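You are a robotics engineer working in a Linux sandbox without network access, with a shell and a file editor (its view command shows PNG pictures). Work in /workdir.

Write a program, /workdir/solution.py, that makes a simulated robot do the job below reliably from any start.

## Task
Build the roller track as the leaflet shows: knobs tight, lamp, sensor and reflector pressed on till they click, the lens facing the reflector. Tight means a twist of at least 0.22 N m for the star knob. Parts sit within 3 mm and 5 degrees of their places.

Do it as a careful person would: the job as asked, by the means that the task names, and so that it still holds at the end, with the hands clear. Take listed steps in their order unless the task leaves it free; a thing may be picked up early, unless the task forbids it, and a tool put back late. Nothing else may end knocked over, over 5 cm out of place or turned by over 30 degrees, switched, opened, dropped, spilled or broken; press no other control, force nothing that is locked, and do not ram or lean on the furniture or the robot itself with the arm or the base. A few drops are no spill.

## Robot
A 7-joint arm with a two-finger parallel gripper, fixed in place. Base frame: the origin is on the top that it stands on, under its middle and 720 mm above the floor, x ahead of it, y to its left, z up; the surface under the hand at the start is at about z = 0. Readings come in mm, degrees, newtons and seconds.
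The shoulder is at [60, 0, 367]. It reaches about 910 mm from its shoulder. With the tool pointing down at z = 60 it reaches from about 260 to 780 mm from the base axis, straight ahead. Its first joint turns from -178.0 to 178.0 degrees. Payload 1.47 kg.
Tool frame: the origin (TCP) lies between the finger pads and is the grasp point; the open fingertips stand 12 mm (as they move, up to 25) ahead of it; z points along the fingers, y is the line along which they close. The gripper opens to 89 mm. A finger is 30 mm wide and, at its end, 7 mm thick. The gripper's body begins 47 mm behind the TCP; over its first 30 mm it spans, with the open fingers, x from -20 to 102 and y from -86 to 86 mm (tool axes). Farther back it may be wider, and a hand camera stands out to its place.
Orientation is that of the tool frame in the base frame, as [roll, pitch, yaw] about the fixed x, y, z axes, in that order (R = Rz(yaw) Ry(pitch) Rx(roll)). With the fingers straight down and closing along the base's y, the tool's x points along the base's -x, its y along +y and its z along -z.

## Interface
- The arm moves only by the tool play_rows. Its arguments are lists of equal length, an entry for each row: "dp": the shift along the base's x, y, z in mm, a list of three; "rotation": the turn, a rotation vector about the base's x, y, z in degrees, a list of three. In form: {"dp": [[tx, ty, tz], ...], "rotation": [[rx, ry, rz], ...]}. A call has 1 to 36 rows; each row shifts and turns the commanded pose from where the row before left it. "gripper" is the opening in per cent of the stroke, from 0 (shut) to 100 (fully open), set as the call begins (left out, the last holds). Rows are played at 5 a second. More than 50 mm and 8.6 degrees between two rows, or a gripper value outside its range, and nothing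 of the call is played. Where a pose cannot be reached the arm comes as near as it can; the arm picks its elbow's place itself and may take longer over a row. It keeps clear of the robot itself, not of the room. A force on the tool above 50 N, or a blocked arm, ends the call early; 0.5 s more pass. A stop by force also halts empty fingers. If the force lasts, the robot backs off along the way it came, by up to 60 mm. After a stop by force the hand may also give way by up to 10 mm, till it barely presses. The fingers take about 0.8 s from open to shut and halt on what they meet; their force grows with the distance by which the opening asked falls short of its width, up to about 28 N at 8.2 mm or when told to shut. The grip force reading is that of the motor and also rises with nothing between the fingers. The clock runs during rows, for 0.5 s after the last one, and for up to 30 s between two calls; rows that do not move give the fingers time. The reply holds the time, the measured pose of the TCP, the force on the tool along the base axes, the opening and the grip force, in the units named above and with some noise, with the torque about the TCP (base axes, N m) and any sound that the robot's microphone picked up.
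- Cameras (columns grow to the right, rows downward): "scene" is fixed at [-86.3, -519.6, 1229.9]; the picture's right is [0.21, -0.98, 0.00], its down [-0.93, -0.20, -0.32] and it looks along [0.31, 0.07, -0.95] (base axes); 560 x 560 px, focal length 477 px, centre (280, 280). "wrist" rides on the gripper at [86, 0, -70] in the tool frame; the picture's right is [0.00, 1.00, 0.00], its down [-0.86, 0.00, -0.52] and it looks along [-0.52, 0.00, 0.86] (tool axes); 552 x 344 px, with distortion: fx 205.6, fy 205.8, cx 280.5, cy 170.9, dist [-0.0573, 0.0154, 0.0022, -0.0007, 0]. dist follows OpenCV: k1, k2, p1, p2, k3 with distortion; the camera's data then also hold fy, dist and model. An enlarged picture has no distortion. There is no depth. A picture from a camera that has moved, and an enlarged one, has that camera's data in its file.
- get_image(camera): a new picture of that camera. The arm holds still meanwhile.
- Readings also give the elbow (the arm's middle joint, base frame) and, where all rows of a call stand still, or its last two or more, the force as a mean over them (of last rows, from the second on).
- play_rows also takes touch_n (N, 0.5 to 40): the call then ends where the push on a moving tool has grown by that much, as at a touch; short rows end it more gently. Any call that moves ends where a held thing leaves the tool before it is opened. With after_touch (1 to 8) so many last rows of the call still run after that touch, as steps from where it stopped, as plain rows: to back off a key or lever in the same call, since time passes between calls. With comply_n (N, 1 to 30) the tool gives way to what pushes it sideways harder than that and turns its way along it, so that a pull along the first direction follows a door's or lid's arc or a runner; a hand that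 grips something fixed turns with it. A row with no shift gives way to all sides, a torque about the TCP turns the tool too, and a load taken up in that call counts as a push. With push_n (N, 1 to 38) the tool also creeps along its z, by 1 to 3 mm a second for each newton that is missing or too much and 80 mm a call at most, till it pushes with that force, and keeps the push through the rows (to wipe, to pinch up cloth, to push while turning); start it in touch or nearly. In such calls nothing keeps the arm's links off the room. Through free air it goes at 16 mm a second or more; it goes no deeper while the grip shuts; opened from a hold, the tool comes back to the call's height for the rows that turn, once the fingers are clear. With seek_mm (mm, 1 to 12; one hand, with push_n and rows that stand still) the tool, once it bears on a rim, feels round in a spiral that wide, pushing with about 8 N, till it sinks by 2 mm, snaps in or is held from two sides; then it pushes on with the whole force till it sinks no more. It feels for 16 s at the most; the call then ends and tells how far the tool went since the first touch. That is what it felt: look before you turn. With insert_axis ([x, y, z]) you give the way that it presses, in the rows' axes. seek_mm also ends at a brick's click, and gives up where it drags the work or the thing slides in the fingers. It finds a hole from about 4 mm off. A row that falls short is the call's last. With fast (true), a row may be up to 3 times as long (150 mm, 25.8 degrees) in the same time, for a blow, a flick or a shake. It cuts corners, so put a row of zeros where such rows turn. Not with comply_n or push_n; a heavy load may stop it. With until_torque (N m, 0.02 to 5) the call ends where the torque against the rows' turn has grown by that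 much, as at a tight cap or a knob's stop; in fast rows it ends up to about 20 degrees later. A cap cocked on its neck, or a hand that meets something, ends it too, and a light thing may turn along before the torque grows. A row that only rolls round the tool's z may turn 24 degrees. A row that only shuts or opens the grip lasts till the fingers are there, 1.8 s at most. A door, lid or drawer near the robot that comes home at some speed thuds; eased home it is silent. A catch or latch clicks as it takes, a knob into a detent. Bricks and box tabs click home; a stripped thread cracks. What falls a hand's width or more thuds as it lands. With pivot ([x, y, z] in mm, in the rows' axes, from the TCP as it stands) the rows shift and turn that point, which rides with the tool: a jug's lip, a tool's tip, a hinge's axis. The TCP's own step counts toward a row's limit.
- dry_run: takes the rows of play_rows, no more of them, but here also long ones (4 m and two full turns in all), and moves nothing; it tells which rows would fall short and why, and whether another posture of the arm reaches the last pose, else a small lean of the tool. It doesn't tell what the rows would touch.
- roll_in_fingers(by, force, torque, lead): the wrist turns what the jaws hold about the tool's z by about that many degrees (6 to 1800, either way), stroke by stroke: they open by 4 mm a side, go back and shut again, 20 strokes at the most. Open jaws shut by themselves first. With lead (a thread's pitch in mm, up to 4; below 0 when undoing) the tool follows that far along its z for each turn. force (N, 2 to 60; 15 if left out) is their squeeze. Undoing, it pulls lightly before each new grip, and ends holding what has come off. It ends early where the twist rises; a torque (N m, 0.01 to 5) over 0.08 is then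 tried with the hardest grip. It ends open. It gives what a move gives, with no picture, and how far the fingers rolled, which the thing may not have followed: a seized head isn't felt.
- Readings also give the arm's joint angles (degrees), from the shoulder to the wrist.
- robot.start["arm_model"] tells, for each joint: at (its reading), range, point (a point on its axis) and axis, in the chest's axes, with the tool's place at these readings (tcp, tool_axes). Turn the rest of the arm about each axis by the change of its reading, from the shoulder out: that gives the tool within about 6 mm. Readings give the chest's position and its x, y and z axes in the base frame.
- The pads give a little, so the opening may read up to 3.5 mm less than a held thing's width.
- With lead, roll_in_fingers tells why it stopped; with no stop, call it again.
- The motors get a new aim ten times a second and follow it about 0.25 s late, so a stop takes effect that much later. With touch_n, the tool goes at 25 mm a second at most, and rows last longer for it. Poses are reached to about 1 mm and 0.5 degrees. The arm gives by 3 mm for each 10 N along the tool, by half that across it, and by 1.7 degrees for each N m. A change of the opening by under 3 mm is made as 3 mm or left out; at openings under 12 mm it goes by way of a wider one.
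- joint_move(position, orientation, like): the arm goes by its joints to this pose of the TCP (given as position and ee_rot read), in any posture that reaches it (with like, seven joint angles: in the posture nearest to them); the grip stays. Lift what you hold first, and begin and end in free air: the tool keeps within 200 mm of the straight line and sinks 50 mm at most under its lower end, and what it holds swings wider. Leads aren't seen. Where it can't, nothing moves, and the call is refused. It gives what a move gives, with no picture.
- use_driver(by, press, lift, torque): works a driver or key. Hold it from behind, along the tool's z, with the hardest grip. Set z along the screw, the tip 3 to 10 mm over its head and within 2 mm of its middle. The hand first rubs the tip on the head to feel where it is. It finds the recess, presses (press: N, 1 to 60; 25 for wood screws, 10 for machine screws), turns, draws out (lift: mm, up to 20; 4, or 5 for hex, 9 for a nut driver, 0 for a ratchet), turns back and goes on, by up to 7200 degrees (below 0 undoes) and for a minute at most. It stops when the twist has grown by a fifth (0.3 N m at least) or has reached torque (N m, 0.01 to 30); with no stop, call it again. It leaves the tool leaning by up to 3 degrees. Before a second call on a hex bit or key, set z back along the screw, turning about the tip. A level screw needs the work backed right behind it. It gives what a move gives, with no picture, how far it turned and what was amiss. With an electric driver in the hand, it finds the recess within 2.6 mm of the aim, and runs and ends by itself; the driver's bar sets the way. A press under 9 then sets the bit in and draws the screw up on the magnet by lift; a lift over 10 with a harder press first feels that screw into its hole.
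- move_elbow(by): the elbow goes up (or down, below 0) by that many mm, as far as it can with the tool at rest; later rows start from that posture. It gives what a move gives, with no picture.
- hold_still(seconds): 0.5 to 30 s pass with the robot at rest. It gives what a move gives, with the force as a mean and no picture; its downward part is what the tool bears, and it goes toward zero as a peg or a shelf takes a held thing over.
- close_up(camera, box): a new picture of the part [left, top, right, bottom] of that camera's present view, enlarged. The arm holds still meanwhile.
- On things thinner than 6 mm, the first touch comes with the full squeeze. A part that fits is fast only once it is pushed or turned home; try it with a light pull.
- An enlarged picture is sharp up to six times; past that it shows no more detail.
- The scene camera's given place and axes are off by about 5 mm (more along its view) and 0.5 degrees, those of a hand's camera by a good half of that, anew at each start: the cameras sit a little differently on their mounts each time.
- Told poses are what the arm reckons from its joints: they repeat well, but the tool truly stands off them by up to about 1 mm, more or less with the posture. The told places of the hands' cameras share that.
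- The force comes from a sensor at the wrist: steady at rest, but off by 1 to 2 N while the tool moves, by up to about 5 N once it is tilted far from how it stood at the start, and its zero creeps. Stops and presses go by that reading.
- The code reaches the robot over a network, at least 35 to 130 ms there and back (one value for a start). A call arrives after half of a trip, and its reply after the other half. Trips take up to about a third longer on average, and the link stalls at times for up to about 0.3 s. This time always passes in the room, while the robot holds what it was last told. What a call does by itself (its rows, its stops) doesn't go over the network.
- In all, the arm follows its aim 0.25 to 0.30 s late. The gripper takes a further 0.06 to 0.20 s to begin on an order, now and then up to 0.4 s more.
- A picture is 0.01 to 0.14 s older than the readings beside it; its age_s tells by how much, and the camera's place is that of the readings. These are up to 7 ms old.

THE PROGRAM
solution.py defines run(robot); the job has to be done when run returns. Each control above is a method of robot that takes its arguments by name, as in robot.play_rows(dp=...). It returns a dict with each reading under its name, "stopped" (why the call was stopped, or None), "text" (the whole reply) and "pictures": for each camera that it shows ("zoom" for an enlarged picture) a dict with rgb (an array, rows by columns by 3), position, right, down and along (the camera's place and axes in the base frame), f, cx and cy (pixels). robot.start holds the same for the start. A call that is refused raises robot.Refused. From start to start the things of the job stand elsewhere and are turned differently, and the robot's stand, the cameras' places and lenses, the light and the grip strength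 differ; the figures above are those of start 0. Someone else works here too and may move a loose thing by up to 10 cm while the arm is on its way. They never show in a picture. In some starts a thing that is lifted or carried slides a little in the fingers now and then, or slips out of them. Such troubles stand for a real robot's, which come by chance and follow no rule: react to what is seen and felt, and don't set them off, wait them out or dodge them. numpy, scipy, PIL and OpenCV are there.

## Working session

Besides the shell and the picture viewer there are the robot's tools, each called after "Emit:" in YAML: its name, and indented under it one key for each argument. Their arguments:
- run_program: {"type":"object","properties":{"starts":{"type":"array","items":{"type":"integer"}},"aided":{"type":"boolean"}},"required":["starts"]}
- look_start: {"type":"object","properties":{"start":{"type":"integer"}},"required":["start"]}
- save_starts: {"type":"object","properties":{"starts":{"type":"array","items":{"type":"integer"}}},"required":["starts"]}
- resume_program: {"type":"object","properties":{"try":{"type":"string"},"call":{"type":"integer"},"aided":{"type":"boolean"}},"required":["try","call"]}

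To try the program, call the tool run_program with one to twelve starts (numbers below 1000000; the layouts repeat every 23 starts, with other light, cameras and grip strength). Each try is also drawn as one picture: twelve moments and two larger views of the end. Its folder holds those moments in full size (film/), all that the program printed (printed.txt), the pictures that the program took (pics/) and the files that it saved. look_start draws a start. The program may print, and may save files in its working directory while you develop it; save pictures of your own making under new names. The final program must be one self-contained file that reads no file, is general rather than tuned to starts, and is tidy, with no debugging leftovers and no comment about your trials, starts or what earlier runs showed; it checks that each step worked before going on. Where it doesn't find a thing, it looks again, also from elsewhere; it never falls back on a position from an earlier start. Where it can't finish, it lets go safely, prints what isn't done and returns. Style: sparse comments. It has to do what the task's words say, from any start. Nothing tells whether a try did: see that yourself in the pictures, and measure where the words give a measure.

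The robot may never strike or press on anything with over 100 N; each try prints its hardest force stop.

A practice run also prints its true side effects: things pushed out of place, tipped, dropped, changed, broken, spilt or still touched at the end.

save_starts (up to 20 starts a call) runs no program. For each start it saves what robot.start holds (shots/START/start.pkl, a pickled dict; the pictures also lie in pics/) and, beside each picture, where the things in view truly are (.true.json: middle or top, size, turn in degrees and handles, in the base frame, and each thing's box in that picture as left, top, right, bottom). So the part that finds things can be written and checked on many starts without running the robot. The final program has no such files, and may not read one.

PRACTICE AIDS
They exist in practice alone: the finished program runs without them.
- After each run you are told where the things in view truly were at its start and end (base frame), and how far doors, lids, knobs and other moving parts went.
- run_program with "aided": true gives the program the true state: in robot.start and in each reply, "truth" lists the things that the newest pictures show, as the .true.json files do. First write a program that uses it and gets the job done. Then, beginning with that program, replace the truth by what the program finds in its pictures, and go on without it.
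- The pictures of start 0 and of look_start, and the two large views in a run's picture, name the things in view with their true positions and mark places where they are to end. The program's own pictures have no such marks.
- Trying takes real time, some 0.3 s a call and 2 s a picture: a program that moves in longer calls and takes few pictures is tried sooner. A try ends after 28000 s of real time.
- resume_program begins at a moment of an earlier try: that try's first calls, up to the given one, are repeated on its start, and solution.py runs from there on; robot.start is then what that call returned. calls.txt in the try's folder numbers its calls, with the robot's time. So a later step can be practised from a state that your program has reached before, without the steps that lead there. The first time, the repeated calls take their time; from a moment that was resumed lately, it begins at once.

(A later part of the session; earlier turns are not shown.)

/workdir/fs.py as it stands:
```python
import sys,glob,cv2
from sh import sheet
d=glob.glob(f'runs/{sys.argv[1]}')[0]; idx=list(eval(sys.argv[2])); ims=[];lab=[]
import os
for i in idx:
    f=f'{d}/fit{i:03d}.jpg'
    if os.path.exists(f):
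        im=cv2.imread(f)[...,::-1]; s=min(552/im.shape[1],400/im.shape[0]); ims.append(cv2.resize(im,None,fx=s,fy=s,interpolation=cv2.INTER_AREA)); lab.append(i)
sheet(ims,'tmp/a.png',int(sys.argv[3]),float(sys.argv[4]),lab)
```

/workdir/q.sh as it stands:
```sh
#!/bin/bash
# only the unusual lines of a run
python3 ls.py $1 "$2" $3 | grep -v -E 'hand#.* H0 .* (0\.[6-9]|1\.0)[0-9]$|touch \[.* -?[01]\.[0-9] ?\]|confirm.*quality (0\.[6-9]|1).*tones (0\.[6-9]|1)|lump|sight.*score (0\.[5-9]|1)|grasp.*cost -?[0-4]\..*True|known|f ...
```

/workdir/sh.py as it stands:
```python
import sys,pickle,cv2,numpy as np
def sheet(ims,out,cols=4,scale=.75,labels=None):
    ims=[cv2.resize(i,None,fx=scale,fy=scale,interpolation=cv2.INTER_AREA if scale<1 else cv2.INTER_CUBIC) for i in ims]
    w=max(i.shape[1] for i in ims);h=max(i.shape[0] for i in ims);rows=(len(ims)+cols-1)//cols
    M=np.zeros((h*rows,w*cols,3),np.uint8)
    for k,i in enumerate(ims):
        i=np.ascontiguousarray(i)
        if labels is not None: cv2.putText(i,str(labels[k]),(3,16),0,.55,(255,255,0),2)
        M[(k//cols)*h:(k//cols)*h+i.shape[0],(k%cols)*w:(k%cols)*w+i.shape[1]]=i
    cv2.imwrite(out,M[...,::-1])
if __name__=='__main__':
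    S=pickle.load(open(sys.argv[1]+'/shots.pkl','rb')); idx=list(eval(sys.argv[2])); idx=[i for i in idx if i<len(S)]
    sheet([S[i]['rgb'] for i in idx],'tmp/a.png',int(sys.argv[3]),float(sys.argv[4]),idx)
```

View /workdir/tmp/a.png

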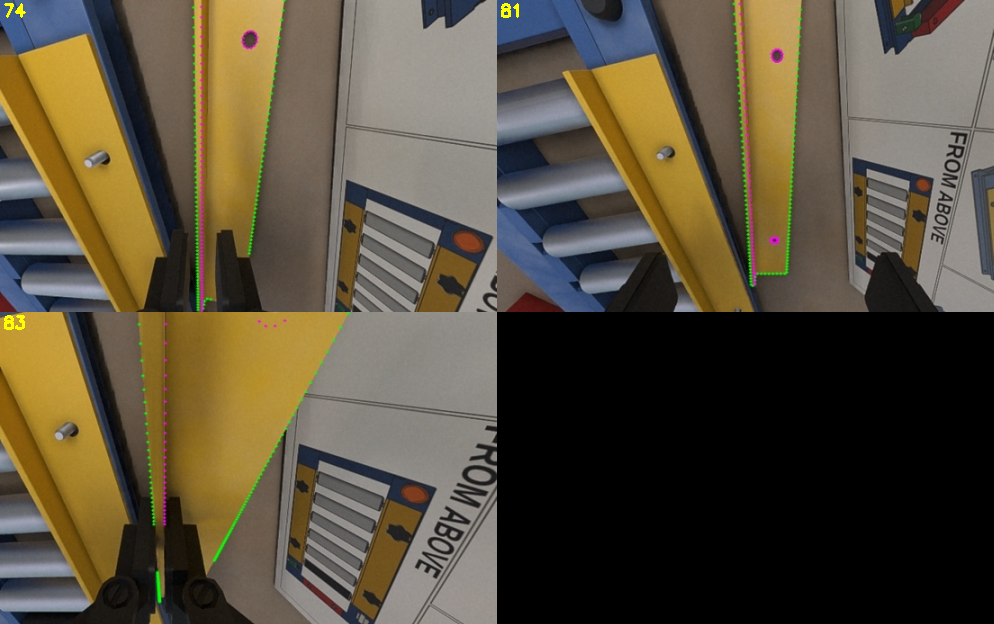

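```bash
cd /workdir && for s in 4 11; do echo == $s; grep -n -B3 -A2 "force on the tool passed" runs/020_start$s/log.txt | cut -c1-250; done
```

```text
== 4
427-    . 574.7 play_ [16.9 18.0 -49.1] {'gripper': 0.0} p[324.1 -83.2 103.2] r[-179.8 0.1 -0.8] F[-0.5 0.2 0.2] T[-0.03 -0.05 0.0] w0.0/21.8 q[-10 -2 -8 168 -1 15 -16]  
428-    . 577.8 play_ [-0.2 0.4 -57.3] {'touch_n': 3} p[324.5 -81.6 53.6] r[179.8 -0.1 -0.8] F[0.1 -0.3 0.6] T[0.0 0.01 0.0] w0.0/21.6 q[-14 13 -1 166 7 1 -21] stopped in row 10: the force on the tool changed by as much as was asked; the commanded po
429-    . 579.3 play_ [0.0 0.0 0.0] {'push_n': 9 'insert_axis': [0 0 -1]} p[324.4 -82.1 53.5] r[179.8 -0.1 -0.8] F[-0.42 0.59 8.31] T[-0.01 0.15 0.0] w0.0/20.5 q[-14 13 -1 166 7 1 -21]  
430:    . 584.7 play_ [100.0 -1.7 0.0] {'push_n': 9 'insert_axis': [0 0 -1]} p[412.4 -83.8 53.5] r[179.8 -0.1 -0.8] F[0.2 0.0 0.9] T[-0.02 0.01 0.01] w0.0/22.3 q[-8 20 -4 150 6 10 -17] stopped in row 24: the force on the tool passed its limit at 50 N
431-    . 586.7 play_ [0.0 0.0 50.0] {} p[412.4 -84.3 103.7] r[179.8 -0.1 -0.9] F[-0.1 0.0 0.1] T[0.0 0.0 0.01] w0.0/21.8 q[-6 9 -6 151 3 19 -14]  
432-    . 590.5 play_ [6.3 24.3 50.3] {'gripper': 100.0} p[418.9 -59.1 153.8] r[179.8 0.2 102.0] F[-0.5 -0.1 0.2] T[0.02 -0.06 0.0] w88.8/0.1 q[-11 0 2 151 0 29 -111]  
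== 11
251-    . 280.2 play_ [0.1 1.0 -0.5] {'gripper': 0.0} p[344.1 -75.4 107.1] r[-179.9 -0.3 100.6] F[0.3 0.2 0.2] T[-0.03 0.03 0.0] w0.0/22.5 q[-18 -1 4 164 1 17 -116]  
252-    . 283.3 play_ [-0.2 -0.4 -57.5] {'touch_n': 3} p[343.8 -76.2 57.0] r[179.9 0.1 100.6] F[0.1 -0.1 0.6] T[0.0 -0.01 -0.01] w0.0/22.0 q[-17 13 1 163 -4 4 -113] stopped in row 10: the force on the tool changed by as much as was asked; the command
253-    . 284.8 play_ [0.0 0.0 0.0] {'push_n': 9 'insert_axis': [0 0 -1]} p[343.8 -76.2 56.8] r[-180.0 0.1 100.5] F[-2.95 -0.49 8.68] T[-0.03 0.06 -0.01] w0.0/23.0 q[-17 13 1 163 -4 4 -112]  
254:    . 287.8 play_ [44.3 8.2 0.0] {'push_n': 9 'insert_axis': [0 0 -1]} p[386.7 -68.6 53.8] r[-180.0 0.2 100.6] F[0.8 0.3 1.1] T[0.0 -0.03 0.0] w0.0/21.8 q[-14 18 1 155 -4 7 -109] stopped in row 11: the force on the tool passed its limit at 50 N (
255-    . 289.9 play_ [0.0 0.0 50.0] {} p[385.7 -68.7 103.4] r[-180.0 0.2 100.5] F[-0.1 0.1 0.1] T[-0.01 -0.01 -0.01] w0.0/23.0 q[-16 6 4 157 -2 17 -111]  
256-    . 291.0 play_ [-3.3 25.4 54.1] {'gripper': 100.0} p[382.5 -43.5 158.0] r[-179.8 0.1 103.2] F[0.0 0.2 0.4] T[-0.02 -0.01 0.0] w87.2/0.0 q[-13 -8 6 158 1 30 -112]  
--
273-    . 323.9 play_ [1.1 1.1 1.6] {'gripper': 0.0} p[351.8 -78.5 105.2] r[179.9 -0.1 94.1] F[-0.1 0.2 0.0] T[-0.03 -0.01 0.0] w0.0/21.5 q[-14 1 -1 163 0 16 -109]  
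274-    . 327.0 play_ [-0.0 0.4 -58.7] {'touch_n': 3} p[350.8 -77.6 54.0] r[-180.0 -0.1 94.1] F[-0.2 0.3 1.2] T[-0.01 0.03 0.0] w0.0/21.8 q[-15 15 0 162 1 4 -110] stopped in row 10: the force on the tool changed by as much as was asked; the commanded
275-    . 328.5 play_ [0.0 0.0 0.0] {'push_n': 9 'insert_axis': [0 0 -1]} p[350.9 -77.6 54.0] r[-179.8 -0.1 94.0] F[-3.71 0.69 8.63] T[-0.01 0.11 -0.01] w0.0/21.9 q[-15 15 0 161 1 4 -110]  
276:    . 330.7 play_ [69.8 5.2 0.0] {'push_n': 9 'insert_axis': [0 0 -1]} p[377.8 -76.1 53.8] r[-180.0 0.3 94.5] F[0.5 0.1 0.6] T[-0.02 -0.01 0.0] w0.0/21.9 q[-12 17 -1 157 0 6 -108] stopped in row 8: the force on the tool passed its limit at 50 N (
277-    . 332.8 play_ [0.0 0.0 50.0] {} p[377.2 -76.1 103.7] r[-179.9 0.3 94.5] F[0.0 0.1 0.2] T[-0.01 0.0 0.0] w0.0/22.5 q[-12 4 -1 158 -1 17 -107]  
278-    . 333.8 play_ [38.5 27.4 51.0] {'gripper': 100.0} p[416.7 -48.8 155.4] r[-180.0 0.0 103.7] F[0.6 -0.2 0.4] T[0.02 0.04 -0.01] w87.2/0.1 q[-10 -1 2 151 0 30 -111]  
--
295-    . 361.6 play_ [0.1 0.5 -0.7] {'gripper': 0.0} p[354.3 -77.4 103.7] r[-179.7 -0.1 -86.2] F[0.1 0.2 0.2] T[-0.02 0.01 0.0] w0.0/20.6 q[-7 1 -7 163 1 16 71]  
296-    . 364.7 play_ [-0.4 -0.4 -57.4] {'touch_n': 3} p[353.9 -77.6 53.8] r[179.9 0.0 -85.7] F[-0.1 0.3 0.8] T[-0.01 0.03 0.01] w0.0/21.1 q[-10 15 -2 161 8 4 65] stopped in row 10: the force on the tool changed by as much as was asked; the commanded
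297-    . 366.2 play_ [0.0 0.0 0.0] {'push_n': 9 'insert_axis': [0 0 -1]} p[353.9 -77.6 53.8] r[179.9 0.0 -85.7] F[-2.27 0.8 8.78] T[0.0 0.04 0.01] w0.0/22.1 q[-10 15 -2 161 8 4 65]  
298:    . 368.1 play_ [44.9 3.1 0.0] {'push_n': 9 'insert_axis': [0 0 -1]} p[373.0 -77.2 53.8] r[179.9 0.0 -85.6] F[0.2 0.0 0.3] T[0.01 0.01 0.0] w0.0/20.6 q[-9 16 -3 157 8 6 66] stopped in row 7: the force on the tool passed its limit at 50 N (the r
299-    . 370.2 play_ [0.0 0.0 50.0] {} p[373.1 -77.3 103.4] r[180.0 0.0 -85.7] F[0.1 0.1 0.1] T[-0.01 0.01 -0.01] w0.0/21.3 q[-5 4 -8 159 2 17 70]  
300-    . 372.4 play_ [10.5 -17.2 51.1] {'gripper': 100.0} p[383.5 -94.3 154.5] r[179.8 0.1 -127.4] F[0.2 -0.1 0.3] T[0.02 0.01 -0.01] w88.8/0.0 q[-7 -5 -10 156 -1 29 112]  
```

```bash
cd /workdir && cat src/d_find.py
```

```text
# ---------------------------------------------------------------- finding things

class Chart:
    """A grid over the table, onto which pictures are laid as if all they show lay at one height."""

    def __init__(self, views, centre, half, cell, masks=()):
        self.views, self.cell = views, cell
        self.origin = np.array(centre[:2]) - half
        ticks = np.arange(0, 2 * half + cell / 2, cell)
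        self.xy = np.dstack(np.meshgrid(ticks, ticks)) + self.origin
        self.clear = [view.clear_of(masks) for view in views]

    def at(self, grid, points):
        return lookup(grid.astype("f4"), (points[..., :2] - self.origin) / self.cell)

    def covered(self, bodies, heights, margin):
        """The cells within a margin of the bodies at any of the heights."""
        result = np.zeros(self.xy.shape[:2], bool)
        for bulk, T in bodies:
            near = norm(self.xy - put(T, bulk.centre)[:2]) < bulk.radius + margin
            for z in heights if near.any() else []:
                result[near] |= bulk.gap(put(inv(T), np.c_[self.xy[near], np.full(near.sum(), z)]), margin + 1) < margin
        return result

    def layers(self, z):
        """For each view: the cells that it shows at a height, and their pixels."""
        points = np.dstack([self.xy, np.full(self.xy.shape[:2], z)])
        for view, clear in zip(self.views, self.clear):
            rows, columns = (np.flatnonzero(view.shows(points[::8, ::8], -40).any(k)) for k in (1, 0))
            if len(rows):
                part = np.s_[max(8 * rows[0] - 8, 0):8 * rows[-1] + 9, max(8 * columns[0] - 8, 0):8 * columns[-1] + 9]
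                pixels = view.project(points[part])
                steep = ramp(norm(points[part] - view.eye), 2.2 * (view.eye[2] - z), 1.4 * (view.eye[2] - z))
                yield view, part, pixels, view.inside(pixels) * lookup(clear, pixels / 6) * steep

    def level(self, tones, z):
        """How much of the tones each cell shows, and by how many views. The blue frame hides what is behind it."""
        amount, seen = np.zeros((2, *self.xy.shape[:2]), "f4")
        for view, part, pixels, weight in self.layers(z):
            if tones != "blue":
                weight = weight * (1 - 0.9 * view.tone("blue", pixels))
            amount[part] += weight * view.tone(tones, pixels)
            seen[part] += weight
        return amount / (seen + 0.02), seen

    def peaks(self, tones, z, inner, outer, yaws, count, allowed=True):
        """Level poses at which the inner rectangles show the tones and the outer ones don't, best first."""
        share, seen = self.level(tones, z)
        known = np.minimum(seen, 1)
        reach = int(norm(np.abs(np.reshape(inner + outer, (-1, 2, 2))).max(2)).max() / self.cell) + 1
        offsets = np.dstack(np.meshgrid(*[np.arange(-reach, reach + 1) * self.cell] * 2))
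        best, best_yaw = np.zeros((2, *share.shape))
        for yaw in yaws:
            x, y = np.moveaxis(offsets @ turn(Z, yaw)[:2, :2], 2, 0)
            means = []
            for rectangles, doubt in ((inner, 0), (outer, 0.5)):
                kernel = np.any([(x >= a) & (x <= b) & (y >= c) & (y <= d) for a, b, c, d in rectangles], 0).astype("f4")
                total, weight = (cv2.filter2D(m, -1, kernel / kernel.sum(), borderType=cv2.BORDER_CONSTANT)
                                 for m in (share * known, known))
                means.append((total + doubt * 0.3 * (1 - weight)) / (weight + 0.3 * (1 - weight)))
            better = (means[0] - means[1] > best) & allowed
            best[better], best_yaw[better] = (means[0] - means[1])[better], yaw
        found = []
        while len(found) < count and best.max() > 0.25:
            k = np.unravel_index(best.argmax(), best.shape)
            found.append((best[k], flat(*self.xy[k], 0, best_yaw[k])))
            local = (self.xy - self.xy[k]) @ turn(Z, best_yaw[k])[:2, :2]
            best[np.all(np.abs(local) < np.abs(inner).max(0)[1::2] * 1.5 + 6, 2)] = 0
        return found


def blob(length, width, gap=8, band=12):
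    """A rectangle and a band round it."""
    a, b = length / 2, width / 2
    c, d = a + gap, b + gap
    return [(-a, a, -b, b)], [(-c, c, d, d + band), (-c, c, -d - band, -d), (c, c + band, -d, d), (-c - band, -c, -d, d)]


class Kind:
    """How a kind of part is found: its tones at a height, its size from above, the turns to try on a find
    and the score of a clear sight. Its rests tell which of its directions may point down, and how many regrips it is from upright then."""

    def __init__(self, count, tones, height, size, turns, clear, rests=()):
        self.count, self.tones, self.height, self.size, self.turns, self.clear = count, tones, height, size, turns, clear
        self.rests = [(-Z, 0), *rests]


SIDES = [(X, 1), (-X, 1), (Y, 1), (-Y, 1)]
KINDS = {
    "guide rail": Kind(2, "yellow", 6, (284, 40), (0, 180), 0.8, [(unit((0, -6, -5)), 0.5), (-Y, 1), (unit((0, 3, 7)), 2)]),
    "end stop": Kind(1, "red", 25, (96, 22), (0,), 0.7, [(X, 1), (-X, 1), (Y, 2), (-Y, 2)]),
    "steel roller": Kind(5, "steel", 19, (108, 24), (0,), 0.35),
    "brake roller": Kind(1, "black", 19, (106, 26), (0,), 0.45),
    "signal lamp": Kind(1, "orange", 32, (24, 24), (0,), 0.6, SIDES),
    "light sensor": Kind(1, "green", 28, (20, 20), range(0, 360, 45), 0.55, SIDES + [(Z, 2)]),
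    "reflector": Kind(1, "white red", 22, (20, 20), range(0, 360, 45), 0.5, SIDES + [(Z, 2)]),
    "star knob": Kind(4, "black", 28, (26, 26), (0, 30), 0.55, SIDES + [(Z, 2)]),
}


def resting(kind, down=-Z):
    """The pose in which a part lies at the origin with one of its directions down."""
    axis = np.cross(down, -Z)
    R = turn(unit(axis) if norm(axis) > 0.01 else X, angle(down, -Z))
    return pose(-R @ SHAPES[kind].centre * [1, 1, 0] - Z * (SHAPES[kind].vertices @ R[2]).min(), R)


class Thing:
    def __init__(self, kind, T, score=1.0):
        self.kind, self.T, self.score = kind, T, score
        self.shape, self.bulk = SHAPES[kind], BULKS[kind]
        self.fitted, self.sure = False, True
        self.failed = []

    @property
    def centre(self):
        return put(self.T, self.shape.centre)

    @property
    def points(self):
        return put(self.T, part_points(self.kind))

    @property
    def is_long(self):
        return self.shape.radius > 40

    @property
    def is_upright(self):
        return self.T[2, 2] > 0.99

    @property
    def rest(self):
        return min(KINDS[self.kind].rests, key=lambda rest: self.T[2, :3] @ rest[0])


def shown(view, shape, T, blockers):
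    """The share of a shape that a view shows."""
    points = put(T, shape.centre + 0.7 * (shape.vertices[::max(1, len(shape.vertices) // 24)] - shape.centre))
    within = points[view.shows(points, 8)]
    return (~view.hidden(within, blockers)).sum() / len(points) if len(within) else 0


def nearest_views(views, shape, T, blockers, count=4):
    """The views that show the most of a shape."""
    shares = [shown(view, shape, T, blockers) for view in views]
    worth = [share ** 2 * view.f / norm(view.eye - put(T, shape.centre)) * (share > 0.25) for view, share in zip(views, shares)]
    return [views[k] for k in np.argsort(worth)[::-1][:count] if worth[k] > 0]


def match(views, kind, guesses, blockers, reach=12):
    """The best fit of a part from the guessed poses. A roller may lie on the tray."""
    shape = SHAPES[kind]
    views = nearest_views(views, shape, guesses[0], blockers)
    raised = ("roller" in kind) * min(len(views) / 2, 1)
    spread = [reach, reach, 4 * raised, 0, 10 * raised, 20 * (kind != "signal lamp")]
    best = Thing(kind, guesses[0], 0.0)
    for T in guesses if views else []:
        T, quality, _ = fit(views, shape, T, spread, reach, blockers, flat(*put(T, shape.centre), heading(T[:3, 0])))
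        score = quality * np.sqrt(agreement(views, shape, T, blockers))
        if score > best.score:
            best = Thing(kind, T, score)
    return best


def find_parts(chart, ground, kind, blockers):
    """The parts of a kind that stand upright, clear of the blockers."""
    spec, count, found = KINDS[kind], KINDS[kind].count, []
    yaws = range(0, 180, 4 if spec.size[0] > 200 else 9) if spec.size[0] > spec.size[1] else [0]
    allowed = ground.holds(chart.xy) & ~chart.covered(blockers, [spec.height], 8)
    for contrast, T in chart.peaks(spec.tones, spec.height, *blob(*spec.size), yaws, count + 5, allowed):
        if sum(t.score > 0.75 * contrast for t in found) >= count:
            break
        thing = match(chart.views, kind, [T @ flat(0, 0, 18 * ("roller" in kind), yaw) for yaw in spec.turns], blockers)
        log(f"   cand {kind} {np.round(thing.centre)} {heading(thing.T[:3, 0]):.0f} contrast {contrast:.2f} score {thing.score:.2f}")
        thing.score = np.sqrt(thing.score * contrast)
        if thing.score > 0.5 and all(norm(thing.centre - t.centre) > 20 for t in found):
            found.append(thing)
    return sorted(found, key=lambda t: -t.score)[:count]


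@functools.lru_cache(maxsize=None)
def probes(kind):
    """Points about a part's middle, within its coloured pieces and round them, with the weights that they count by."""
    shape = SHAPES[kind]
    points = np.random.default_rng(0).uniform(shape.vertices.min(0) - 10, shape.vertices.max(0) + 10, (8000, 3))
    gap = Shape([s for s in shape.solids if s.tone in KINDS[kind].tones]).gap(points, 12)
    inner, outer = points[gap < 0][:110], points[(gap > 4) & (gap < 10)][:110]
    return np.vstack([inner, outer]) - shape.centre, np.repeat([1 / len(inner), -0.5 / len(outer)], [len(inner), len(outer)])


def settle(views, kind, T, blockers):
    """The part fitted freely from a guess. It has to lie on something, and if it stands on the table, it stands straight."""
    shape = SHAPES[kind]
    T, quality, _ = fit(views, shape, T, [8, 8, 8, 12, 12, 15], 8, blockers)
    lowest = put(T, shape.vertices)[:, 2].min()
    if "roller" in kind:
        T = unrolled(T, Z)
    elif angle(T[:3, 2], Z) < 7 and lowest < 3:
        T = flat(*put(T, shape.centre)[:2], 0, heading(T[:3, 0])) @ resting(kind)
    body = put(T, part_points(kind))
    gap = clearance(body, blockers, max(lowest, 0.1)) + min(lowest, 0)
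    possible = (0.5 + 0.5 * ramp(abs(gap), 8, 3)) * ramp(overlap(body, blockers), 0.6, 0.4)
    return Thing(kind, T, quality * np.sqrt(agreement(views, shape, T, blockers)) * possible)


def search(chart, kind, blockers, count, allowed=True):
    """Parts of a kind, however they lie, best first. Poses are shifted and turned till they fill
    the space in which the views agree on the part's colour, and then fitted to the edges."""
    spec, shape, cell = KINDS[kind], SHAPES[kind], chart.cell
    layers = [(z, *chart.level(spec.tones, z)) for z in np.arange(cell / 2, 125, cell)]
    space = np.array([share ** 2 * ramp(seen, 0, 1.6) * (allowed & ~chart.covered(blockers, [z], 2)) for z, share, seen in layers])
    origin = np.r_[chart.origin, cell / 2]
    points, weights = probes(kind)
    starts = np.array([turn(Z, yaw) @ resting(kind, down)[:3, :3] for down, _ in spec.rests for yaw in range(0, 360, 15)])
    dense, found = ndimage.gaussian_filter(space, 6 / cell), []
    while len(found) < count and dense.max() > 0.12:
        labels = ndimage.label(dense > 0.7 * dense.max())[0]
        lump = labels == labels.flat[dense.argmax()]
        dense[ndimage.binary_dilation(lump, iterations=5)] = 0
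        R, p = starts, np.tile(np.argwhere(lump).mean(0)[::-1] * cell + origin, (len(starts), 1))
        for step in np.geomspace(shape.radius / 3, 1.5, 16):
            moves = np.array([twist(step * v * [1, 1, 1, *[50 / shape.radius] * 3]) for v in np.r_[np.eye(7, 6), -np.eye(6)]])
            R, p = moves[:, None, :3, :3] @ R, p + moves[:, None, :3, 3]
            cells = (R @ points.T + (p - origin)[..., None]) / cell
            fill = ndimage.map_coordinates(space, np.moveaxis(cells, 2, 0)[::-1], order=1) @ weights
            R, p, fill = (a[fill.argmax(0), np.arange(len(starts))] for a in (R, p, fill))
        best = fill.reshape(-1, 6).argmax(1) + np.arange(0, len(fill), 6)
        guesses = [pose(p[k], R[k]) @ pose(-shape.centre) for k in best[np.argsort(-fill[best])] if fill[k] >= fill.max() - 0.2]
        views = nearest_views(chart.views, shape, guesses[0], blockers)
        things = [settle(views, kind, T, blockers) for T in guesses if views and fill.max() > 0.15]
        found.append(max(things, key=lambda t: t.score, default=Thing(kind, guesses[0], 0.0)))
        found[-1].score *= ramp(fill.max(), 0.1, 0.4)
        log(f"   lump {kind} {found[-1].centre.round()} up {found[-1].T[2, :3].round(2)} fill {fill.max():.2f} score {found[-1].score:.2f} others {sorted({(round(float(t.score), 2), t.rest[1]) for t in things})[::-1][1:5]}")
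    return sorted(found, key=lambda t: -t.score)


class Ground:
    """Where the table is, and what stands on it that the job has no name for."""

    def __init__(self, views, frame):
        self.chart = Chart(views, frame[:3, 3], 850, 5, [(STAND, np.eye(4))])
        self.unknown = self.chart.level("table", 0)[0] < 0.5
        wide = cv2.morphologyEx((~self.unknown).astype("u1"), cv2.MORPH_OPEN, np.ones((5, 5)))
        _, labels, stats, _ = cv2.connectedComponentsWithStats(wide | self.chart.covered([(FRAME_BULK, frame)], [TOP], 30))
        cells = np.argwhere(labels == 1 + stats[1:, 4].argmax())[:, ::-1]
        self.top = cv2.fillConvexPoly(np.zeros_like(wide), cv2.convexHull(cells), 1)
        self.clutter = np.zeros(wide.shape, "f4")

    def holds(self, points):
        return self.chart.at(cv2.erode(self.top, np.ones((5, 5))), points) > 0.5

    def explain(self, bodies):
        """Whatever else hides the table is taken to be the taller, the wider it is."""
        self.unknown &= ~self.chart.covered(bodies, [2, 15, 30, TOP - 2], 14)
        unknown = cv2.morphologyEx(self.unknown.astype("u1"), cv2.MORPH_OPEN, np.ones((2, 2)))
        self.clutter = unknown * (30 + 2 * self.chart.cell * cv2.distanceTransform(unknown, cv2.DIST_L2, 3))


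def table_colour(views, centre):
    """The prevailing colour round a place."""
    points = np.c_[np.dstack(np.meshgrid(*[np.arange(-280, 281, 12)] * 2)).reshape(-1, 2) + centre[:2], np.zeros(47 * 47)]
    colours = np.vstack([v.sample(v.project(points[v.shows(points)])) for v in views if v.shows(points).any()])
    colours = colours[colours[:, 1] > colours[:, 2] + 0.06]
    colour = np.median(colours, 0)
    for within in (0.1, 0.06, 0.06):
        colour = np.median(colours[norm(colours[:, 1:] - colour[1:]) < within], 0)
    return colour


def find_frame(views, centre):
    """The frame's pose, or None. Also corrects the hand camera's place, which all the views share."""
    chart = Chart(views, centre, 550, 5)
    inner = [(-200, 200, 62, 100), (-200, 200, -100, -62)]
    outer = [(-150, 150, -25, 25), (-200, 200, 125, 150), (-200, 200, -150, -125), (220, 245, -100, 100), (-245, -220, -100, 100)]
    for _, T in chart.peaks("blue", TOP - 4, inner, outer, range(0, 180, 3), 1):
        views = nearest_views(views, FRAME, T, [], 10)
        T = calibrate(views, T @ pose((-12, 0, 0)), 26, lambda points, tone, contour: contour & (np.abs(points[:, 0]) < 160))[0]
        guesses = [T @ pose((12, 0, 0)) @ flat(0, 0, 0, yaw) @ pose((-12, 0, 0)) for yaw in (0, 180)]
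        T = max((fit(views, FRAME, G, [10, 10, 0, 0, 0, 3], 14) for G in guesses), key=lambda r: r[1])[0]
        T, quality = calibrate(views, calibrate(views, T, 10)[0], 3)
        if quality > 0.5:
            return T
    return None


def calibrate(views, frame, reach, pick=None, blockers=()):
    def pose_of(x):
        views[0].mount[:] = twist(x[3:])
        return frame @ flat(x[0], x[1], 0, x[2])

    def edges_of(now, within):
        return [Edges(v, FRAME, now, within, blockers, 10, pick) for v in views]

    x, quality, _ = refine(edges_of, pose_of, np.r_[0, 0, 0, untwist(views[0].mount)], [9, 9, 2, 2, 2, 3, 0.3, 0.3, 0.3], reach)
    log("   calibrate", np.round(x, 2), round(quality, 2))
    return pose_of(x), quality


def find_fixtures(ground, frame):
    """Standing leaflets, the wall that they back onto and the roller tray, as (bulk, pose)."""
    chart, found = ground.chart, []
    inner = [(-208, 208, 2, 26), (-208, -180, 0, 90), (180, 208, 0, 90)]
    outer = [(-210, 210, -36, -6), (220, 260, -10, 60), (-260, -220, -10, 60)]
    inland = cv2.erode(ground.top, np.ones((15, 15))) > 0
    for contrast, T in chart.peaks("white", 0, inner, outer, range(0, 360, 5), 2, inland):
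        T, quality, _ = fit(nearest_views(chart.views, LEAFLET, T, [], 6), LEAFLET, T, [12, 12, 0, 0, 0, 4], 20, about=T)
        log("   leaflet", np.round(T[:2, 3]), round(heading(T[:3, 0])), round(contrast, 2), round(quality, 2))
        if contrast > 0.55:
            found.append((LEAFLET_BULK, T))
    found += [(WALL, T) for _, T in found[:1]]
    for contrast, T in chart.peaks("wood", 6, *blob(262, 184), range(0, 180, 5), 1, inland):
        T, quality, _ = fit(nearest_views(chart.views, TRAY, T, []), TRAY, T, [10, 10, 0, 0, 0, 4], 14, [(FRAME_BULK, frame)])
        log("   tray", np.round(T[:2, 3]), round(heading(T[:3, 0])), round(contrast, 2), round(quality, 2))
        if quality > 0.35:
            found.append((TRAY_BULK, T))
    return found
```

```bash
cd /workdir && for s in 4 11; do grep "force on the tool passed" runs/020_start$s/log.txt | sed 's/.*stopped in row/row/' | cut -c1-420; done; for s in 2 4 11; do grep -E "push_n': 9" runs/020_start$s/log.txt | grep -v "0.0 0.0 0.0\] {" | cut -c1-210; done; cat runs/020_start11/printed.txt | head; ./q.sh 020_start11 | head -50
```

```text
row 24': 'the force on the tool passed its limit at 50 N (the readings are from after the stop); the commanded pose is now the measured one'}
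row 11': 'the force on the tool passed its limit at 50 N (the readings are from after the stop); the commanded pose is now the measured one'}
row 8': 'the force on the tool passed its limit at 50 N (the readings are from after the stop); the commanded pose is now the measured one'}
row 7': 'the force on the tool passed its limit at 50 N (the readings are from after the stop); the commanded pose is now the measured one'}
    . 348.7 play_ [100.0 -0.2 0.0] {'push_n': 9 'insert_axis': [0 0 -1]} p[398.9 -77.3 53.9] r[180.0 -0.1 93.3] F[-3.9 0.4 11.0] T[-0.04 0.04 -0.03] w0.0/21.7 q[9 20 -16 151 31 11 -129]  
    . 392.4 play_ [70.0 -0.2 0.0] {'push_n': 9 'insert_axis': [0 0 -1]} p[425.7 -78.5 53.7] r[-179.9 -0.2 -87.1] F[-4.0 0.5 10.3] T[0.0 -0.04 0.02] w0.0/22.0 q[1 22 -10 147 17 12 62]  
    . 245.3 play_ [8.5 23.5 0.0] {'push_n': 9 'insert_axis': [0 0 -1]} p[314.8 -424.7 51.2] r[-179.8 -0.1 -20.1] F[0.1 0.2 0.3] T[-0.03 0.02 0.0] w0.0/20.2 q[-60 34 0 122 0 24 -39]  
    . 282.0 play_ [9.4 23.2 0.0] {'push_n': 9 'insert_axis': [0 0 -1]} p[316.6 -424.5 48.8] r[-179.9 0.0 158.1] F[0.0 -0.2 0.5] T[0.02 0.01 0.01] w0.0/22.0 q[-45 36 -13 121 18 25 130]  
    . 317.3 play_ [9.5 23.1 0.0] {'push_n': 9 'insert_axis': [0 0 -1]} p[317.1 -425.0 52.0] r[-179.9 -0.1 -22.7] F[-0.1 0.1 0.5] T[-0.02 0.0 0.01] w0.0/21.7 q[-66 35 6 121 -8 25 -30]  
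    . 584.7 play_ [100.0 -1.7 0.0] {'push_n': 9 'insert_axis': [0 0 -1]} p[412.4 -83.8 53.5] r[179.8 -0.1 -0.8] F[0.2 0.0 0.9] T[-0.02 0.01 0.01] w0.0/22.3 q[-8 20 -4 150 6 10 -17] stopped in row 24: the force 
    . 287.8 play_ [44.3 8.2 0.0] {'push_n': 9 'insert_axis': [0 0 -1]} p[386.7 -68.6 53.8] r[-180.0 0.2 100.6] F[0.8 0.3 1.1] T[0.0 -0.03 0.0] w0.0/21.8 q[-14 18 1 155 -4 7 -109] stopped in row 11: the force on
    . 330.7 play_ [69.8 5.2 0.0] {'push_n': 9 'insert_axis': [0 0 -1]} p[377.8 -76.1 53.8] r[-180.0 0.3 94.5] F[0.5 0.1 0.6] T[-0.02 -0.01 0.0] w0.0/21.9 q[-12 17 -1 157 0 6 -108] stopped in row 8: the force on
    . 368.1 play_ [44.9 3.1 0.0] {'push_n': 9 'insert_axis': [0 0 -1]} p[373.0 -77.2 53.8] r[179.9 0.0 -85.6] F[0.2 0.0 0.3] T[0.01 0.01 0.0] w0.0/20.6 q[-9 16 -3 157 8 6 66] stopped in row 7: the force on the 
    . 527.8 play_ [-35.0 60.6 0.0] {'push_n': 9 'insert_axis': [0 0 -1]} p[407.0 -631.0 30.7] r[-152.4 -15.2 -124.2] F[1.8 -3.0 7.8] T[-0.06 -0.11 -0.03] w0.0/20.2 q[-53 64 -6 83 39 3 28]  
[5 brake roller]
 drag brake roller cost 14.9 by [44. 8. 0.]
   ! 287.8  11: the force on the tool passed its limit at 50 N (the readings are from after the stop)
 examined brake roller [351.7 -78. 14.6] up [-0. 0. 1.] yaw 4 [0.83, 0.82]
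 drag brake roller cost 18.5 by [70. 5. 0.]
   ! 330.7  8: the force on the tool passed its limit at 50 N (the readings are from after the stop)
 examined brake roller [354. -77.8 14.6] up [0.01 0. 1. ] yaw -176 [0.87, 0.09]
 drag brake roller cost 17.1 by [45. 3. 0.]
   ! 368.1  7: the force on the tool passed its limit at 50 N (the readings are from after the stop)
 examined brake roller [356.5 -77.8 14.6] up [-0.01 0. 1. ] yaw 4 [0.84, 0.83]
 grasp brake roller cost 15.9 hold [47. 0. 0.] open 44 direct False z [-0.12 0.13 -0.98] rest 0
 park brake roller at [534. 220. 15.] up [0. 0. 1.] z [-0.03 -0.1 -1. ]
[6 guide rail]
 grasp guide rail cost 5.5 hold [0. -20. 14.] open 13 direct True z [-0.1 0. -0.99] rest 0
[7 guide rail]
 drag guide rail cost 9.7 by [-35. 61. 0.]
 examined guide rail [452.2 -688.4 11. ] up [0. 0. 1.] yaw 149 [0.96, 0.68]
 examined guide rail [417.9 -628. 11. ] up [0. 0. 1.] yaw 149 [0.93, 0.57]
[8 star knob]
 twists [0.17, 0.18, 0.23, 0.26, 0.3, 0.33, 0.31, 0.41, 0.39] 30.0
[9 star knob]
 felt [-1.2 -1.0 5.7]
 twists [0.14, 0.16, 0.18, 0.22, 0.18, 0.37, 0.34, 0.45] 30.0
[10 star knob]
 twists [0.16, 0.19, 0.19, 0.23, 0.22, 0.28, 0.38, 0.33, 0.39] 30.4
[11 star knob]
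 twists [0.17, 0.16, 0.19, 0.21, 0.21, 0.29, 0.38, 0.46] 30.0
[13 reflector calls]
   ! 1313.5 {'heard': 'snap'}
[14 light sensor]
   ! 1349.0 {'heard': 'snap'}
[15 signal lamp]
  hand#108 H0 -0.3 0.6 -0. 0. 0.56
   ! 1389.0 {'heard': 'snap'}
```

```bash
cd /workdir && grep -n -E "picture|drag|force on the tool passed" runs/020_start11/log.txt | awk -F: '$1>235 && $1<305' | cut -c1-70; grep -E "^  frame|leaflet|tray" runs/020_start11/log.txt runs/020_start4/log.txt runs/020_start2/log.txt; ls runs/020_start11/film
```

```text
243:    # picture 43
246:  drag brake roller cost 14.9 by [44.  8.  0.]
249:    # picture 44
254:    . 287.8 play_ [44.3 8.2 0.0] {'push_n': 9 'insert_axis': [0 0 
258:    # picture 45
261:    # picture 46
264:    # picture 47
268:  drag brake roller cost 18.5 by [70.  5.  0.]
271:    # picture 48
276:    . 330.7 play_ [69.8 5.2 0.0] {'push_n': 9 'insert_axis': [0 0 
280:    # picture 49
283:    # picture 50
286:    # picture 51
290:  drag brake roller cost 17.1 by [45.  3.  0.]
293:    # picture 52
298:    . 368.1 play_ [44.9 3.1 0.0] {'push_n': 9 'insert_axis': [0 0 
302:    # picture 53
runs/020_start11/log.txt:   leaflet [ 492. -159.] -90 0.71 0.57
runs/020_start11/log.txt:   leaflet [479. 400.] 0 0.37 0.0
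runs/020_start11/log.txt:   tray [324.  34.] 0 0.55 0.67
runs/020_start11/log.txt:  frame [ 283.94079534 -290.06675587] -90.041659358998
runs/020_start4/log.txt:   leaflet [ 502. -201.] -90 0.77 0.58
runs/020_start4/log.txt:   leaflet [ 653. -509.] -33 0.37 0.15
runs/020_start4/log.txt:   tray [323.  34.] 0 0.72 0.76
runs/020_start4/log.txt:  frame [ 283.64259563 -289.47830643] -89.85679514935943
runs/020_start2/log.txt:   leaflet [ 502. -215.] -89 0.67 0.49
runs/020_start2/log.txt:   leaflet [ 433. -841.] 180 0.4 0.0
runs/020_start2/log.txt:   tray [324.  32.] 0 0.66 0.8
runs/020_start2/log.txt:  frame [ 283.40464388 -290.7513546 ] -90.1237795877162
00_0s.png
01_37s.png
02_91s.png
03_163s.png
04_227s.png
05_339s.png
06_468s.png
07_652s.png
08_856s.png
09_1059s.png
10_1238s.png
11_1413s.png
```

```bash
cd /workdir && python3 fs.py 020_start11 '44,45,46,47,48,49' 3 0.75
```

```text
(no output)
```

View /workdir/tmp/a.png

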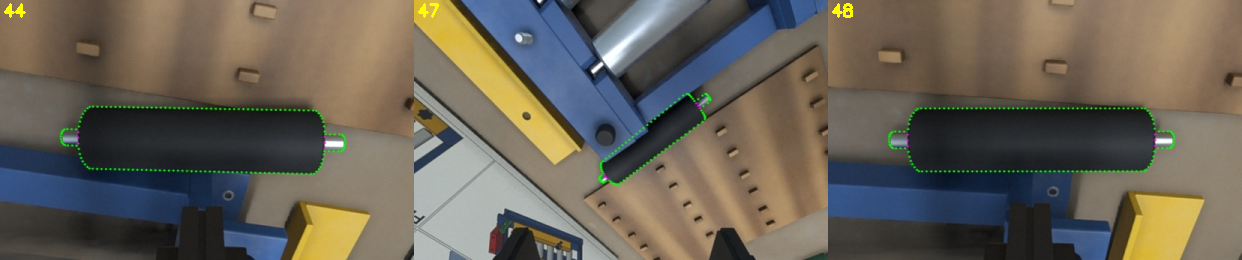

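```bash
cd /workdir && ./q.sh 020_start4 | grep -v -E "twists|snap|felt" | head -70
```

```text
[0 steel roller]
 grasp brake roller cost 0.8 h[0.] open 44 direct False z [-0. -0.01 -1. ] rest 0
 park brake roller at [4. -370. 15.] up [0. 0. 1.] z [-0. 0.01 -1. ]
 grasp star knob cost 1.0 h[28.] open 52 direct False z [-0. 0. -1.] rest 0
 park star knob at [134. -570. 0.] up [0. 0. 1.] z [0. 0. -1.]
 grasp star knob cost 13.7 h[28.] open 39 direct False z [0.31 0.04 -0.95] rest 0
TROUBLE the fingers missed the star knob
 examined star knob [306.5 -448.6 12.6] up [-0.82 0.49 0.29] yaw -110 [0.92, 0.27]
 drag star knob cost 15.6 by [8. 24. 0.]
 examined star knob [306.9 -448.6 12.5] up [0.83 -0.47 0.31] yaw 68 [0.92, 0.11]
 drag star knob cost 15.9 by [9. 23. 0.]
 examined star knob [307.3 -448.4 12.3] up [-0.83 0.47 0.31] yaw -112 [0.94, 0.1]
 drag star knob cost 15.7 by [10. 23. 0.]
 examined star knob [308.4 -448.8 12.6] up [-0.83 0.47 0.31] yaw -112 [0.92, 0.1]
 grasp star knob cost 23.0 h[28.] open 39 direct False z [0.57 -0.29 -0.77] rest 0
 park star knob at [34. -550. 0.] up [0. 0. 1.] z [0.36 -0.56 -0.74]
 sight#53 steel roller [60.1 -194.3 11.4] moved [1.8 0.1 -2.8 -0. -3.5 0.6] score 0.41
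[4 steel roller]
 drag steel roller cost 40.0 by [100. -2. 0.]
 sight#69 steel roller [323.8 -82.4 14.4] moved [0.3 0.1 1.3 0. 0.5 0.8] score 0.24
 examined steel roller [323.9 -82.8 14. ] up [0.01 -0. 1. ] yaw -0 [0.5, 0.5]
   ! 584.7  24: the force on the tool passed its limit at 50 N (the readings are from after the stop)
 examined steel roller [404.8 -84.8 14.4] up [-0. 0. 1.] yaw 180 [0.56, 0.01]
 grasp steel roller cost 5.7 h[0.] open 62 direct True z [-0.1 0. -1. ] rest 0
 sight#76 steel roller [404.5 -84.8 14.3] moved [0.3 -0. -0. 0. -0.5 -0.1] score 0.34
 examined steel roller [404.8 -84.7 14.9] up [-0. -0. 1.] yaw -0 [0.58, 0.02]
 grasp steel roller cost 5.8 h[0.] open 44 direct True z [-0.1 0.14 -0.98] rest 0
 sight#80 steel roller [404.7 -84.7 14.7] moved [-0.1 0. -0.2 0. -0.1 -0. ] score 0.38
[7 guide rail]
 grasp guide rail cost 5.5 hold [0. -20. 14.] open 13 direct True z [-0.1 0.01 -0.99] rest 0
[8 star knob]
 touch [0.0 -0.6 5.8]
[9 star knob]
 touch [-0.2 -0.9 5.5]
[10 star knob]
[11 star knob]
[13 reflector calls]
[14 light sensor]
[15 signal lamp]
 grasp signal lamp cost 9.6 h[28.] open 52 direct False z [0.25 -0.43 -0.87] rest 0
 park signal lamp at [134. -580. 0.] up [0. 0. 1.] z [0.13 -0.48 -0.87]
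  hand#129 H0 -0.1 0. 0.1 0. 0.50
```

```bash
cd /workdir && for s in 1 3 9 10; do echo "== $s"; ./q.sh 020_start$s | grep -v -E "twists|snap|felt" | cut -c1-110 | head -48; done
```

```text
== 1
[0 steel roller]
 grasp brake roller cost 2.5 h[0.] open 39 direct False z [0.01 -0.02 -1. ] rest 0
 park brake roller at [83. -341. 15.] up [0. 0. 1.] z [0. 0.01 -1. ]
   ! 103.5  10: the held thing left the tool
TROUBLE the brake roller slipped out
 examined brake roller [95.1 -344. 15.3] up [0. 0. 1.] yaw -98 [0.95, 0.11]
 grasp reflector cost 1.6 hold [0. 0.1 41. ] open 18 direct False z [0. 0. -1.] rest 0
 sight#33 reflector [258.8 -448.1 27. ] moved [5.000e-01 1.000e-01 0.000e+00 0.000e+00 0.000e+00 1.794e+02] sc
 examined reflector [258.5 -447.6 27. ] up [0. 0. 1.] yaw -126 [0.56, 0.1]
 grasp reflector cost 1.0 hold [0. 0.1 41. ] open 18 direct False z [0. 0. -1.] rest 0
 park reflector at [83. -491. 0.] up [0. 0. 1.] z [-0. -0. -1.]
[1 steel roller]
   ! 259.9  7: the held thing left the tool
TROUBLE the steel roller slipped out
 examined steel roller [552.1 88.2 14.4] up [-0. 0. 1.] yaw 29 [0.61, 0.6]
[2 steel roller]
   ! 346.5  7: the held thing left the tool
TROUBLE the steel roller slipped out
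 examined steel roller [249.8 -35.9 23.9] up [0.05 0. 1. ] yaw -171 [0.72, 0.71]
[4 steel roller]
 sight#73 steel roller [386.3 30.1 21.6] moved [-0.9 0. 0.6 0. 0.6 1. ] score 0.37
[7 guide rail]
 grasp guide rail cost 8.3 hold [0. -20. 14.] open 13 direct True z [-0.21 0.02 -0.98] rest 0
 touch [-0.2 0.2 -2.1]
[8 star knob]
 touch [-0.0 -0.8 5.9]
[9 star knob]
[10 star knob]
   ! 963.1  15: the held thing left the tool
TROUBLE the star knob slipped out
 examined star knob [176.1 -603.5 12.7] up [0.82 0.48 0.3 ] yaw 43 [0.82, 0.12]
[11 star knob]
 obstacle signal lamp for star knob cost 40.0
 grasp signal lamp cost 3.3 h[28.] open 52 direct False z [-0. 0. -1.] rest 0
 park signal lamp at [83. -591. 0.] up [0. 0. 1.] z [0. 0. -1.]
 drag star knob cost 8.5 by [0. 45. 0.]
 examined star knob [176.4 -603.8 12.8] up [0.81 -0.47 0.34] yaw 166 [0.87, 0.19]
 drag star knob cost 8.6 by [23. 39. 0.]
 examined star knob [176.3 -603.4 12.9] up [0.82 0.47 0.34] yaw 47 [0.89, 0.13]
 grasp star knob cost 21.5 h[28.] open 52 direct False z [-0.25 -0.09 -0.96] rest 1
 park star knob at [166. -591. 17.] up [1. 0. 0.] z [-0.31 0.23 -0.92]
  hand#124 H1 -2.3 0.1 3.4 -3.1 0.71
 examined star knob [186.7 -600.1 14.9] up [0.87 -0.49 -0.02] yaw -88 [0.86, 0.04]
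 grasp star knob cost 12.2 h[28.] open 52 direct False z [-0.68 -0. -0.73] rest 0
 park star knob at [183. -591. 0.] up [0. 0. 1.] z [-0.74 -0. -0.67]
[12 end stop]
 grasp end stop cost 10.3 h[30.] open 46 direct False z [-0.02 -0.59 -0.81] rest 0
 park end stop at [213. -581. 0.] up [0. 0. 1.] z [-0.57 0. -0.82]
== 3
[0 steel roller]
 grasp star knob cost 1.0 h[28.] open 52 direct False z [0.1 -0.03 -0.99] rest 0
 park star knob at [63. -361. 0.] up [0. 0. 1.] z [-0. 0.1 -0.99]
   ! 123.4  2: the arm was blocked (arm near the robot's body)
TROUBLE the fingers met something
[1 steel roller]
   ! 194.4  6: the held thing left the tool
TROUBLE the steel roller slipped out
 examined steel roller [565.9 174.3 14.8] up [0.02 0. 1. ] yaw 7 [0.56, 0.04]
   ! 251.8  11: the held thing left the tool
TROUBLE the steel roller slipped out
 examined steel roller [565.7 118.4 15.5] up [-0. 0. 1.] yaw -180 [0.74, 0.06]
 examined steel roller [245.3 70.6 20.9] up [0.01 0. 1. ] yaw -180 [0.73, 0.01]
[2 steel roller]
  hand#62 H0 0.7 -0.3 -0.5 0.2 0.55
[3 steel roller]
   ! 406.2  6: the held thing left the tool
TROUBLE the steel roller slipped out
 examined steel roller [319.3 123. 19.6] up [0.01 0. 1. ] yaw -91 [0.5, 0.0]
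 sight#73 steel roller [318.9 122.7 21. ] moved [0.3 -0.4 1.4 0. -0.4 0.1] score 0.39
  hand#75 H0 -0.3 -0.2 -0.2 -0.3 0.58
[4 steel roller]
 drag steel roller cost 14.4 by [-45. -0. 0.]
 examined steel roller [523.9 139.6 15. ] up [0.01 -0. 1. ] yaw -0 [0.64, 0.63]
[8 star knob]
[9 star knob]
 touch [0.0 -0.9 5.4]
[10 star knob]
[11 star knob]
[12 end stop]
 drag end stop cost 12.6 by [70. -1. 0.]
 examined end stop [433.5 -422.9 22.9] up [0. -0. -1.] yaw 179 [0.98, 0.02]
 grasp end stop cost 29.7 hold [-20. 0. 30.] open 56 direct False z [0.67 0.09 -0.74] rest 1
  hand#119 H0 0.3 0.5 -0.2 0.4 0.28
 park end stop at [93. -408. 50.] up [1. 0. 0.] z [-0. -0.74 -0.67]
  hand#120 H0 -0.9 0.9 -0.8 0.6 0.21
 examined end stop [93.2 -452.3 50.2] up [-1. 0. 0.] yaw -85 [0.96, 0.96]
 grasp end stop cost 10.9 h[30.] open 46 direct False z [-0. 0.67 -0.74] rest 0
 park end stop at [93. -451. 0.] up [0. 0. 1.] z [0. -0.76 -0.65]
[13 reflector calls]
[14 light sensor]
 touch [0.4 0.1 2.2]
[15 signal lamp]
 grasp signal lamp cost 6.3 h[28.] open 62 direct True z [0.15 -0.27 -0.95] rest 0
== 9
[0 steel roller]
 grasp star knob cost 0.2 h[28.] open 52 direct False z [-0. -0. -1.] rest 0
 park star knob at [93. -350. 0.] up [0. 0. 1.] z [-0. -0. -1.]
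[4 steel roller]
 grasp steel roller cost 7.1 hold [15. 0. 0.] open 52 direct True z [-0.21 -0.17 -0.96] rest 0
  hand#45 H0 -0. 0.6 -0.3 0.4 0.06
  hand#46 H0 1.6 0.2 0.1 1.7 0.05
 touch [1.3 -0.2 27.9 ]
  hand#47 H0 0.4 -0.8 1. 2.4 0.03
 touch [0.2 -0.3 26.9]
  hand#48 H0 0.1 1. -0.6 -0.1 0.06
 touch [1.1 -0.9 21.0]
  hand#49 H2 -7.4 -0.1 -4. 7. 0.51
 touch [-1.9 0.3 14.3]
TROUBLE the steel roller won't go on
 park steel roller at [-7. -340. 15.] up [0. 0. 1.] z [0. 0.35 -0.94]
[7 guide rail]
 grasp guide rail cost 10.2 hold [0. -20. 14.] open 36 direct False z [0.31 -0.27 -0.91] rest 0
 park guide rail at [-7. -490. 0.] up [0. 0. 1.] z [-0. -0.41 -0.91]
[8 star knob]
[9 star knob]
 touch [-0.7 -1.2 5.3]
[10 star knob]
[11 star knob]
[12 end stop]
   ! 1251.9  6: the held thing left the tool
TROUBLE the end stop slipped out
 examined end stop [276.7 -648.5 22.5] up [0. 0. 1.] yaw -67 [0.99, 0.02]
[13 reflector calls]
  hand#106 H0 -0.9 -0.1 0.1 0. 0.59
[14 light sensor]
[15 signal lamp]
 grasp signal lamp cost 9.1 h[28.] open 52 direct False z [0.2 -0.35 -0.91] rest 0
 park signal lamp at [133. -580. 0.] up [0. 0. 1.] z [0. -0.41 -0.91]
  hand#115 H1 -2.2 -0.3 4.4 -1.4 0.77
 examined signal lamp [132.8 -579.8 26.3] up [0. 0. 1.] yaw 72 [0.82, 0.05]
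== 10
[0 steel roller]
 grasp signal lamp cost -0.0 h[28.] open 52 direct False z [-0. -0. -1.] rest 0
  hand#25 H1 -2.1 0.7 3.7 1. 0.72
 park signal lamp at [369. -310. 0.] up [0. 0. 1.] z [-0.01 0.01 -1. ]
[3 steel roller]
 sight#39 steel roller [294.2 200.8 22.7] moved [0.3 -1.4 2. 0. 1.8 0.2] score 0.49
[4 steel roller]
 sight#43 steel roller [184. 90.1 21.4] moved [-0. -0.8 0.5 0. 0.7 0.3] score 0.43
[6 guide rail]
 grasp guide rail cost 5.3 hold [0. -20. 14.] open 18 direct True z [-0.08 -0.07 -0.99] rest 0
[7 guide rail]
 grasp guide rail cost 7.9 hold [0. -20. 14.] open 36 direct False z [0.16 -0.13 -0.98] rest 0
 park guide rail at [309. -390. 0.] up [0. 0. 1.] z [0.15 -0.15 -0.98]
[8 star knob]
[9 star knob]
TROUBLE the fingers missed the star knob
 examined star knob [756.9 -342.3 16. ] up [0. -0.01 -1. ] yaw 64 [0.93, 0.09]
 touch [1.0 0.3 5.8]
[10 star knob]
 grasp star knob cost 5.5 h[28.] open 52 direct True z [0.32 -0.25 -0.91] rest 0
[11 star knob]
 grasp star knob cost 31.2 h[9.] open 38 direct False z [0.04 -0.74 -0.68] rest 1
  hand#83 H1 2.7 1. 4.9 3. 0.99
 park star knob at [422. -450. 17.] up [1. 0. 0.] z [0.71 -0.35 -0.61]
 examined star knob [439.8 -441.3 14.5] up [0.87 0.5 -0.01] yaw 90 [0.9, 0.12]
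 grasp star knob cost 20.3 h[9.] open 48 direct False z [-0.01 -0. -1. ] rest 1
TROUBLE the fingers missed the star knob
 examined star knob [439.9 -440.6 14.5] up [-0.87 -0.5 -0.01] yaw -91 [0.91, 0.1]
 grasp star knob cost 20.8 h[28.] open 52 direct False z [-0.01 -0.14 -0.99] rest 1
 park star knob at [457. -440. 17.] up [-1. 0. 0.] z [0. -0.37 -0.93]
 examined star knob [439.8 -448.7 14.6] up [0.86 -0.5 0.01] yaw 89 [0.88, 0.13]
 grasp star knob cost 11.3 h[28.] open 52 direct False z [0.66 -0. -0.75] rest 0
 park star knob at [429. -470. 0.] up [0. 0. 1.] z [0.37 -0.65 -0.67]
[12 end stop]
 grasp end stop cost 5.5 h[30.] open 46 direct True z [0.01 -0.21 -0.98] rest 0
[13 reflector calls]
  hand#115 H0 -1.2 -1. -0.4 -0. 0.58
[14 light sensor]
[15 signal lamp]
 examined signal lamp [371.9 -312.5 26.3] up [0. 0. 1.] yaw -119 [0.85, 0.03]
  hand#125 H1 -6.6 0.3 7.9 2.8 0.68
 touch [0.8 -0.1 4.2]
 touch [-0.0 -0.0 5.2]
```

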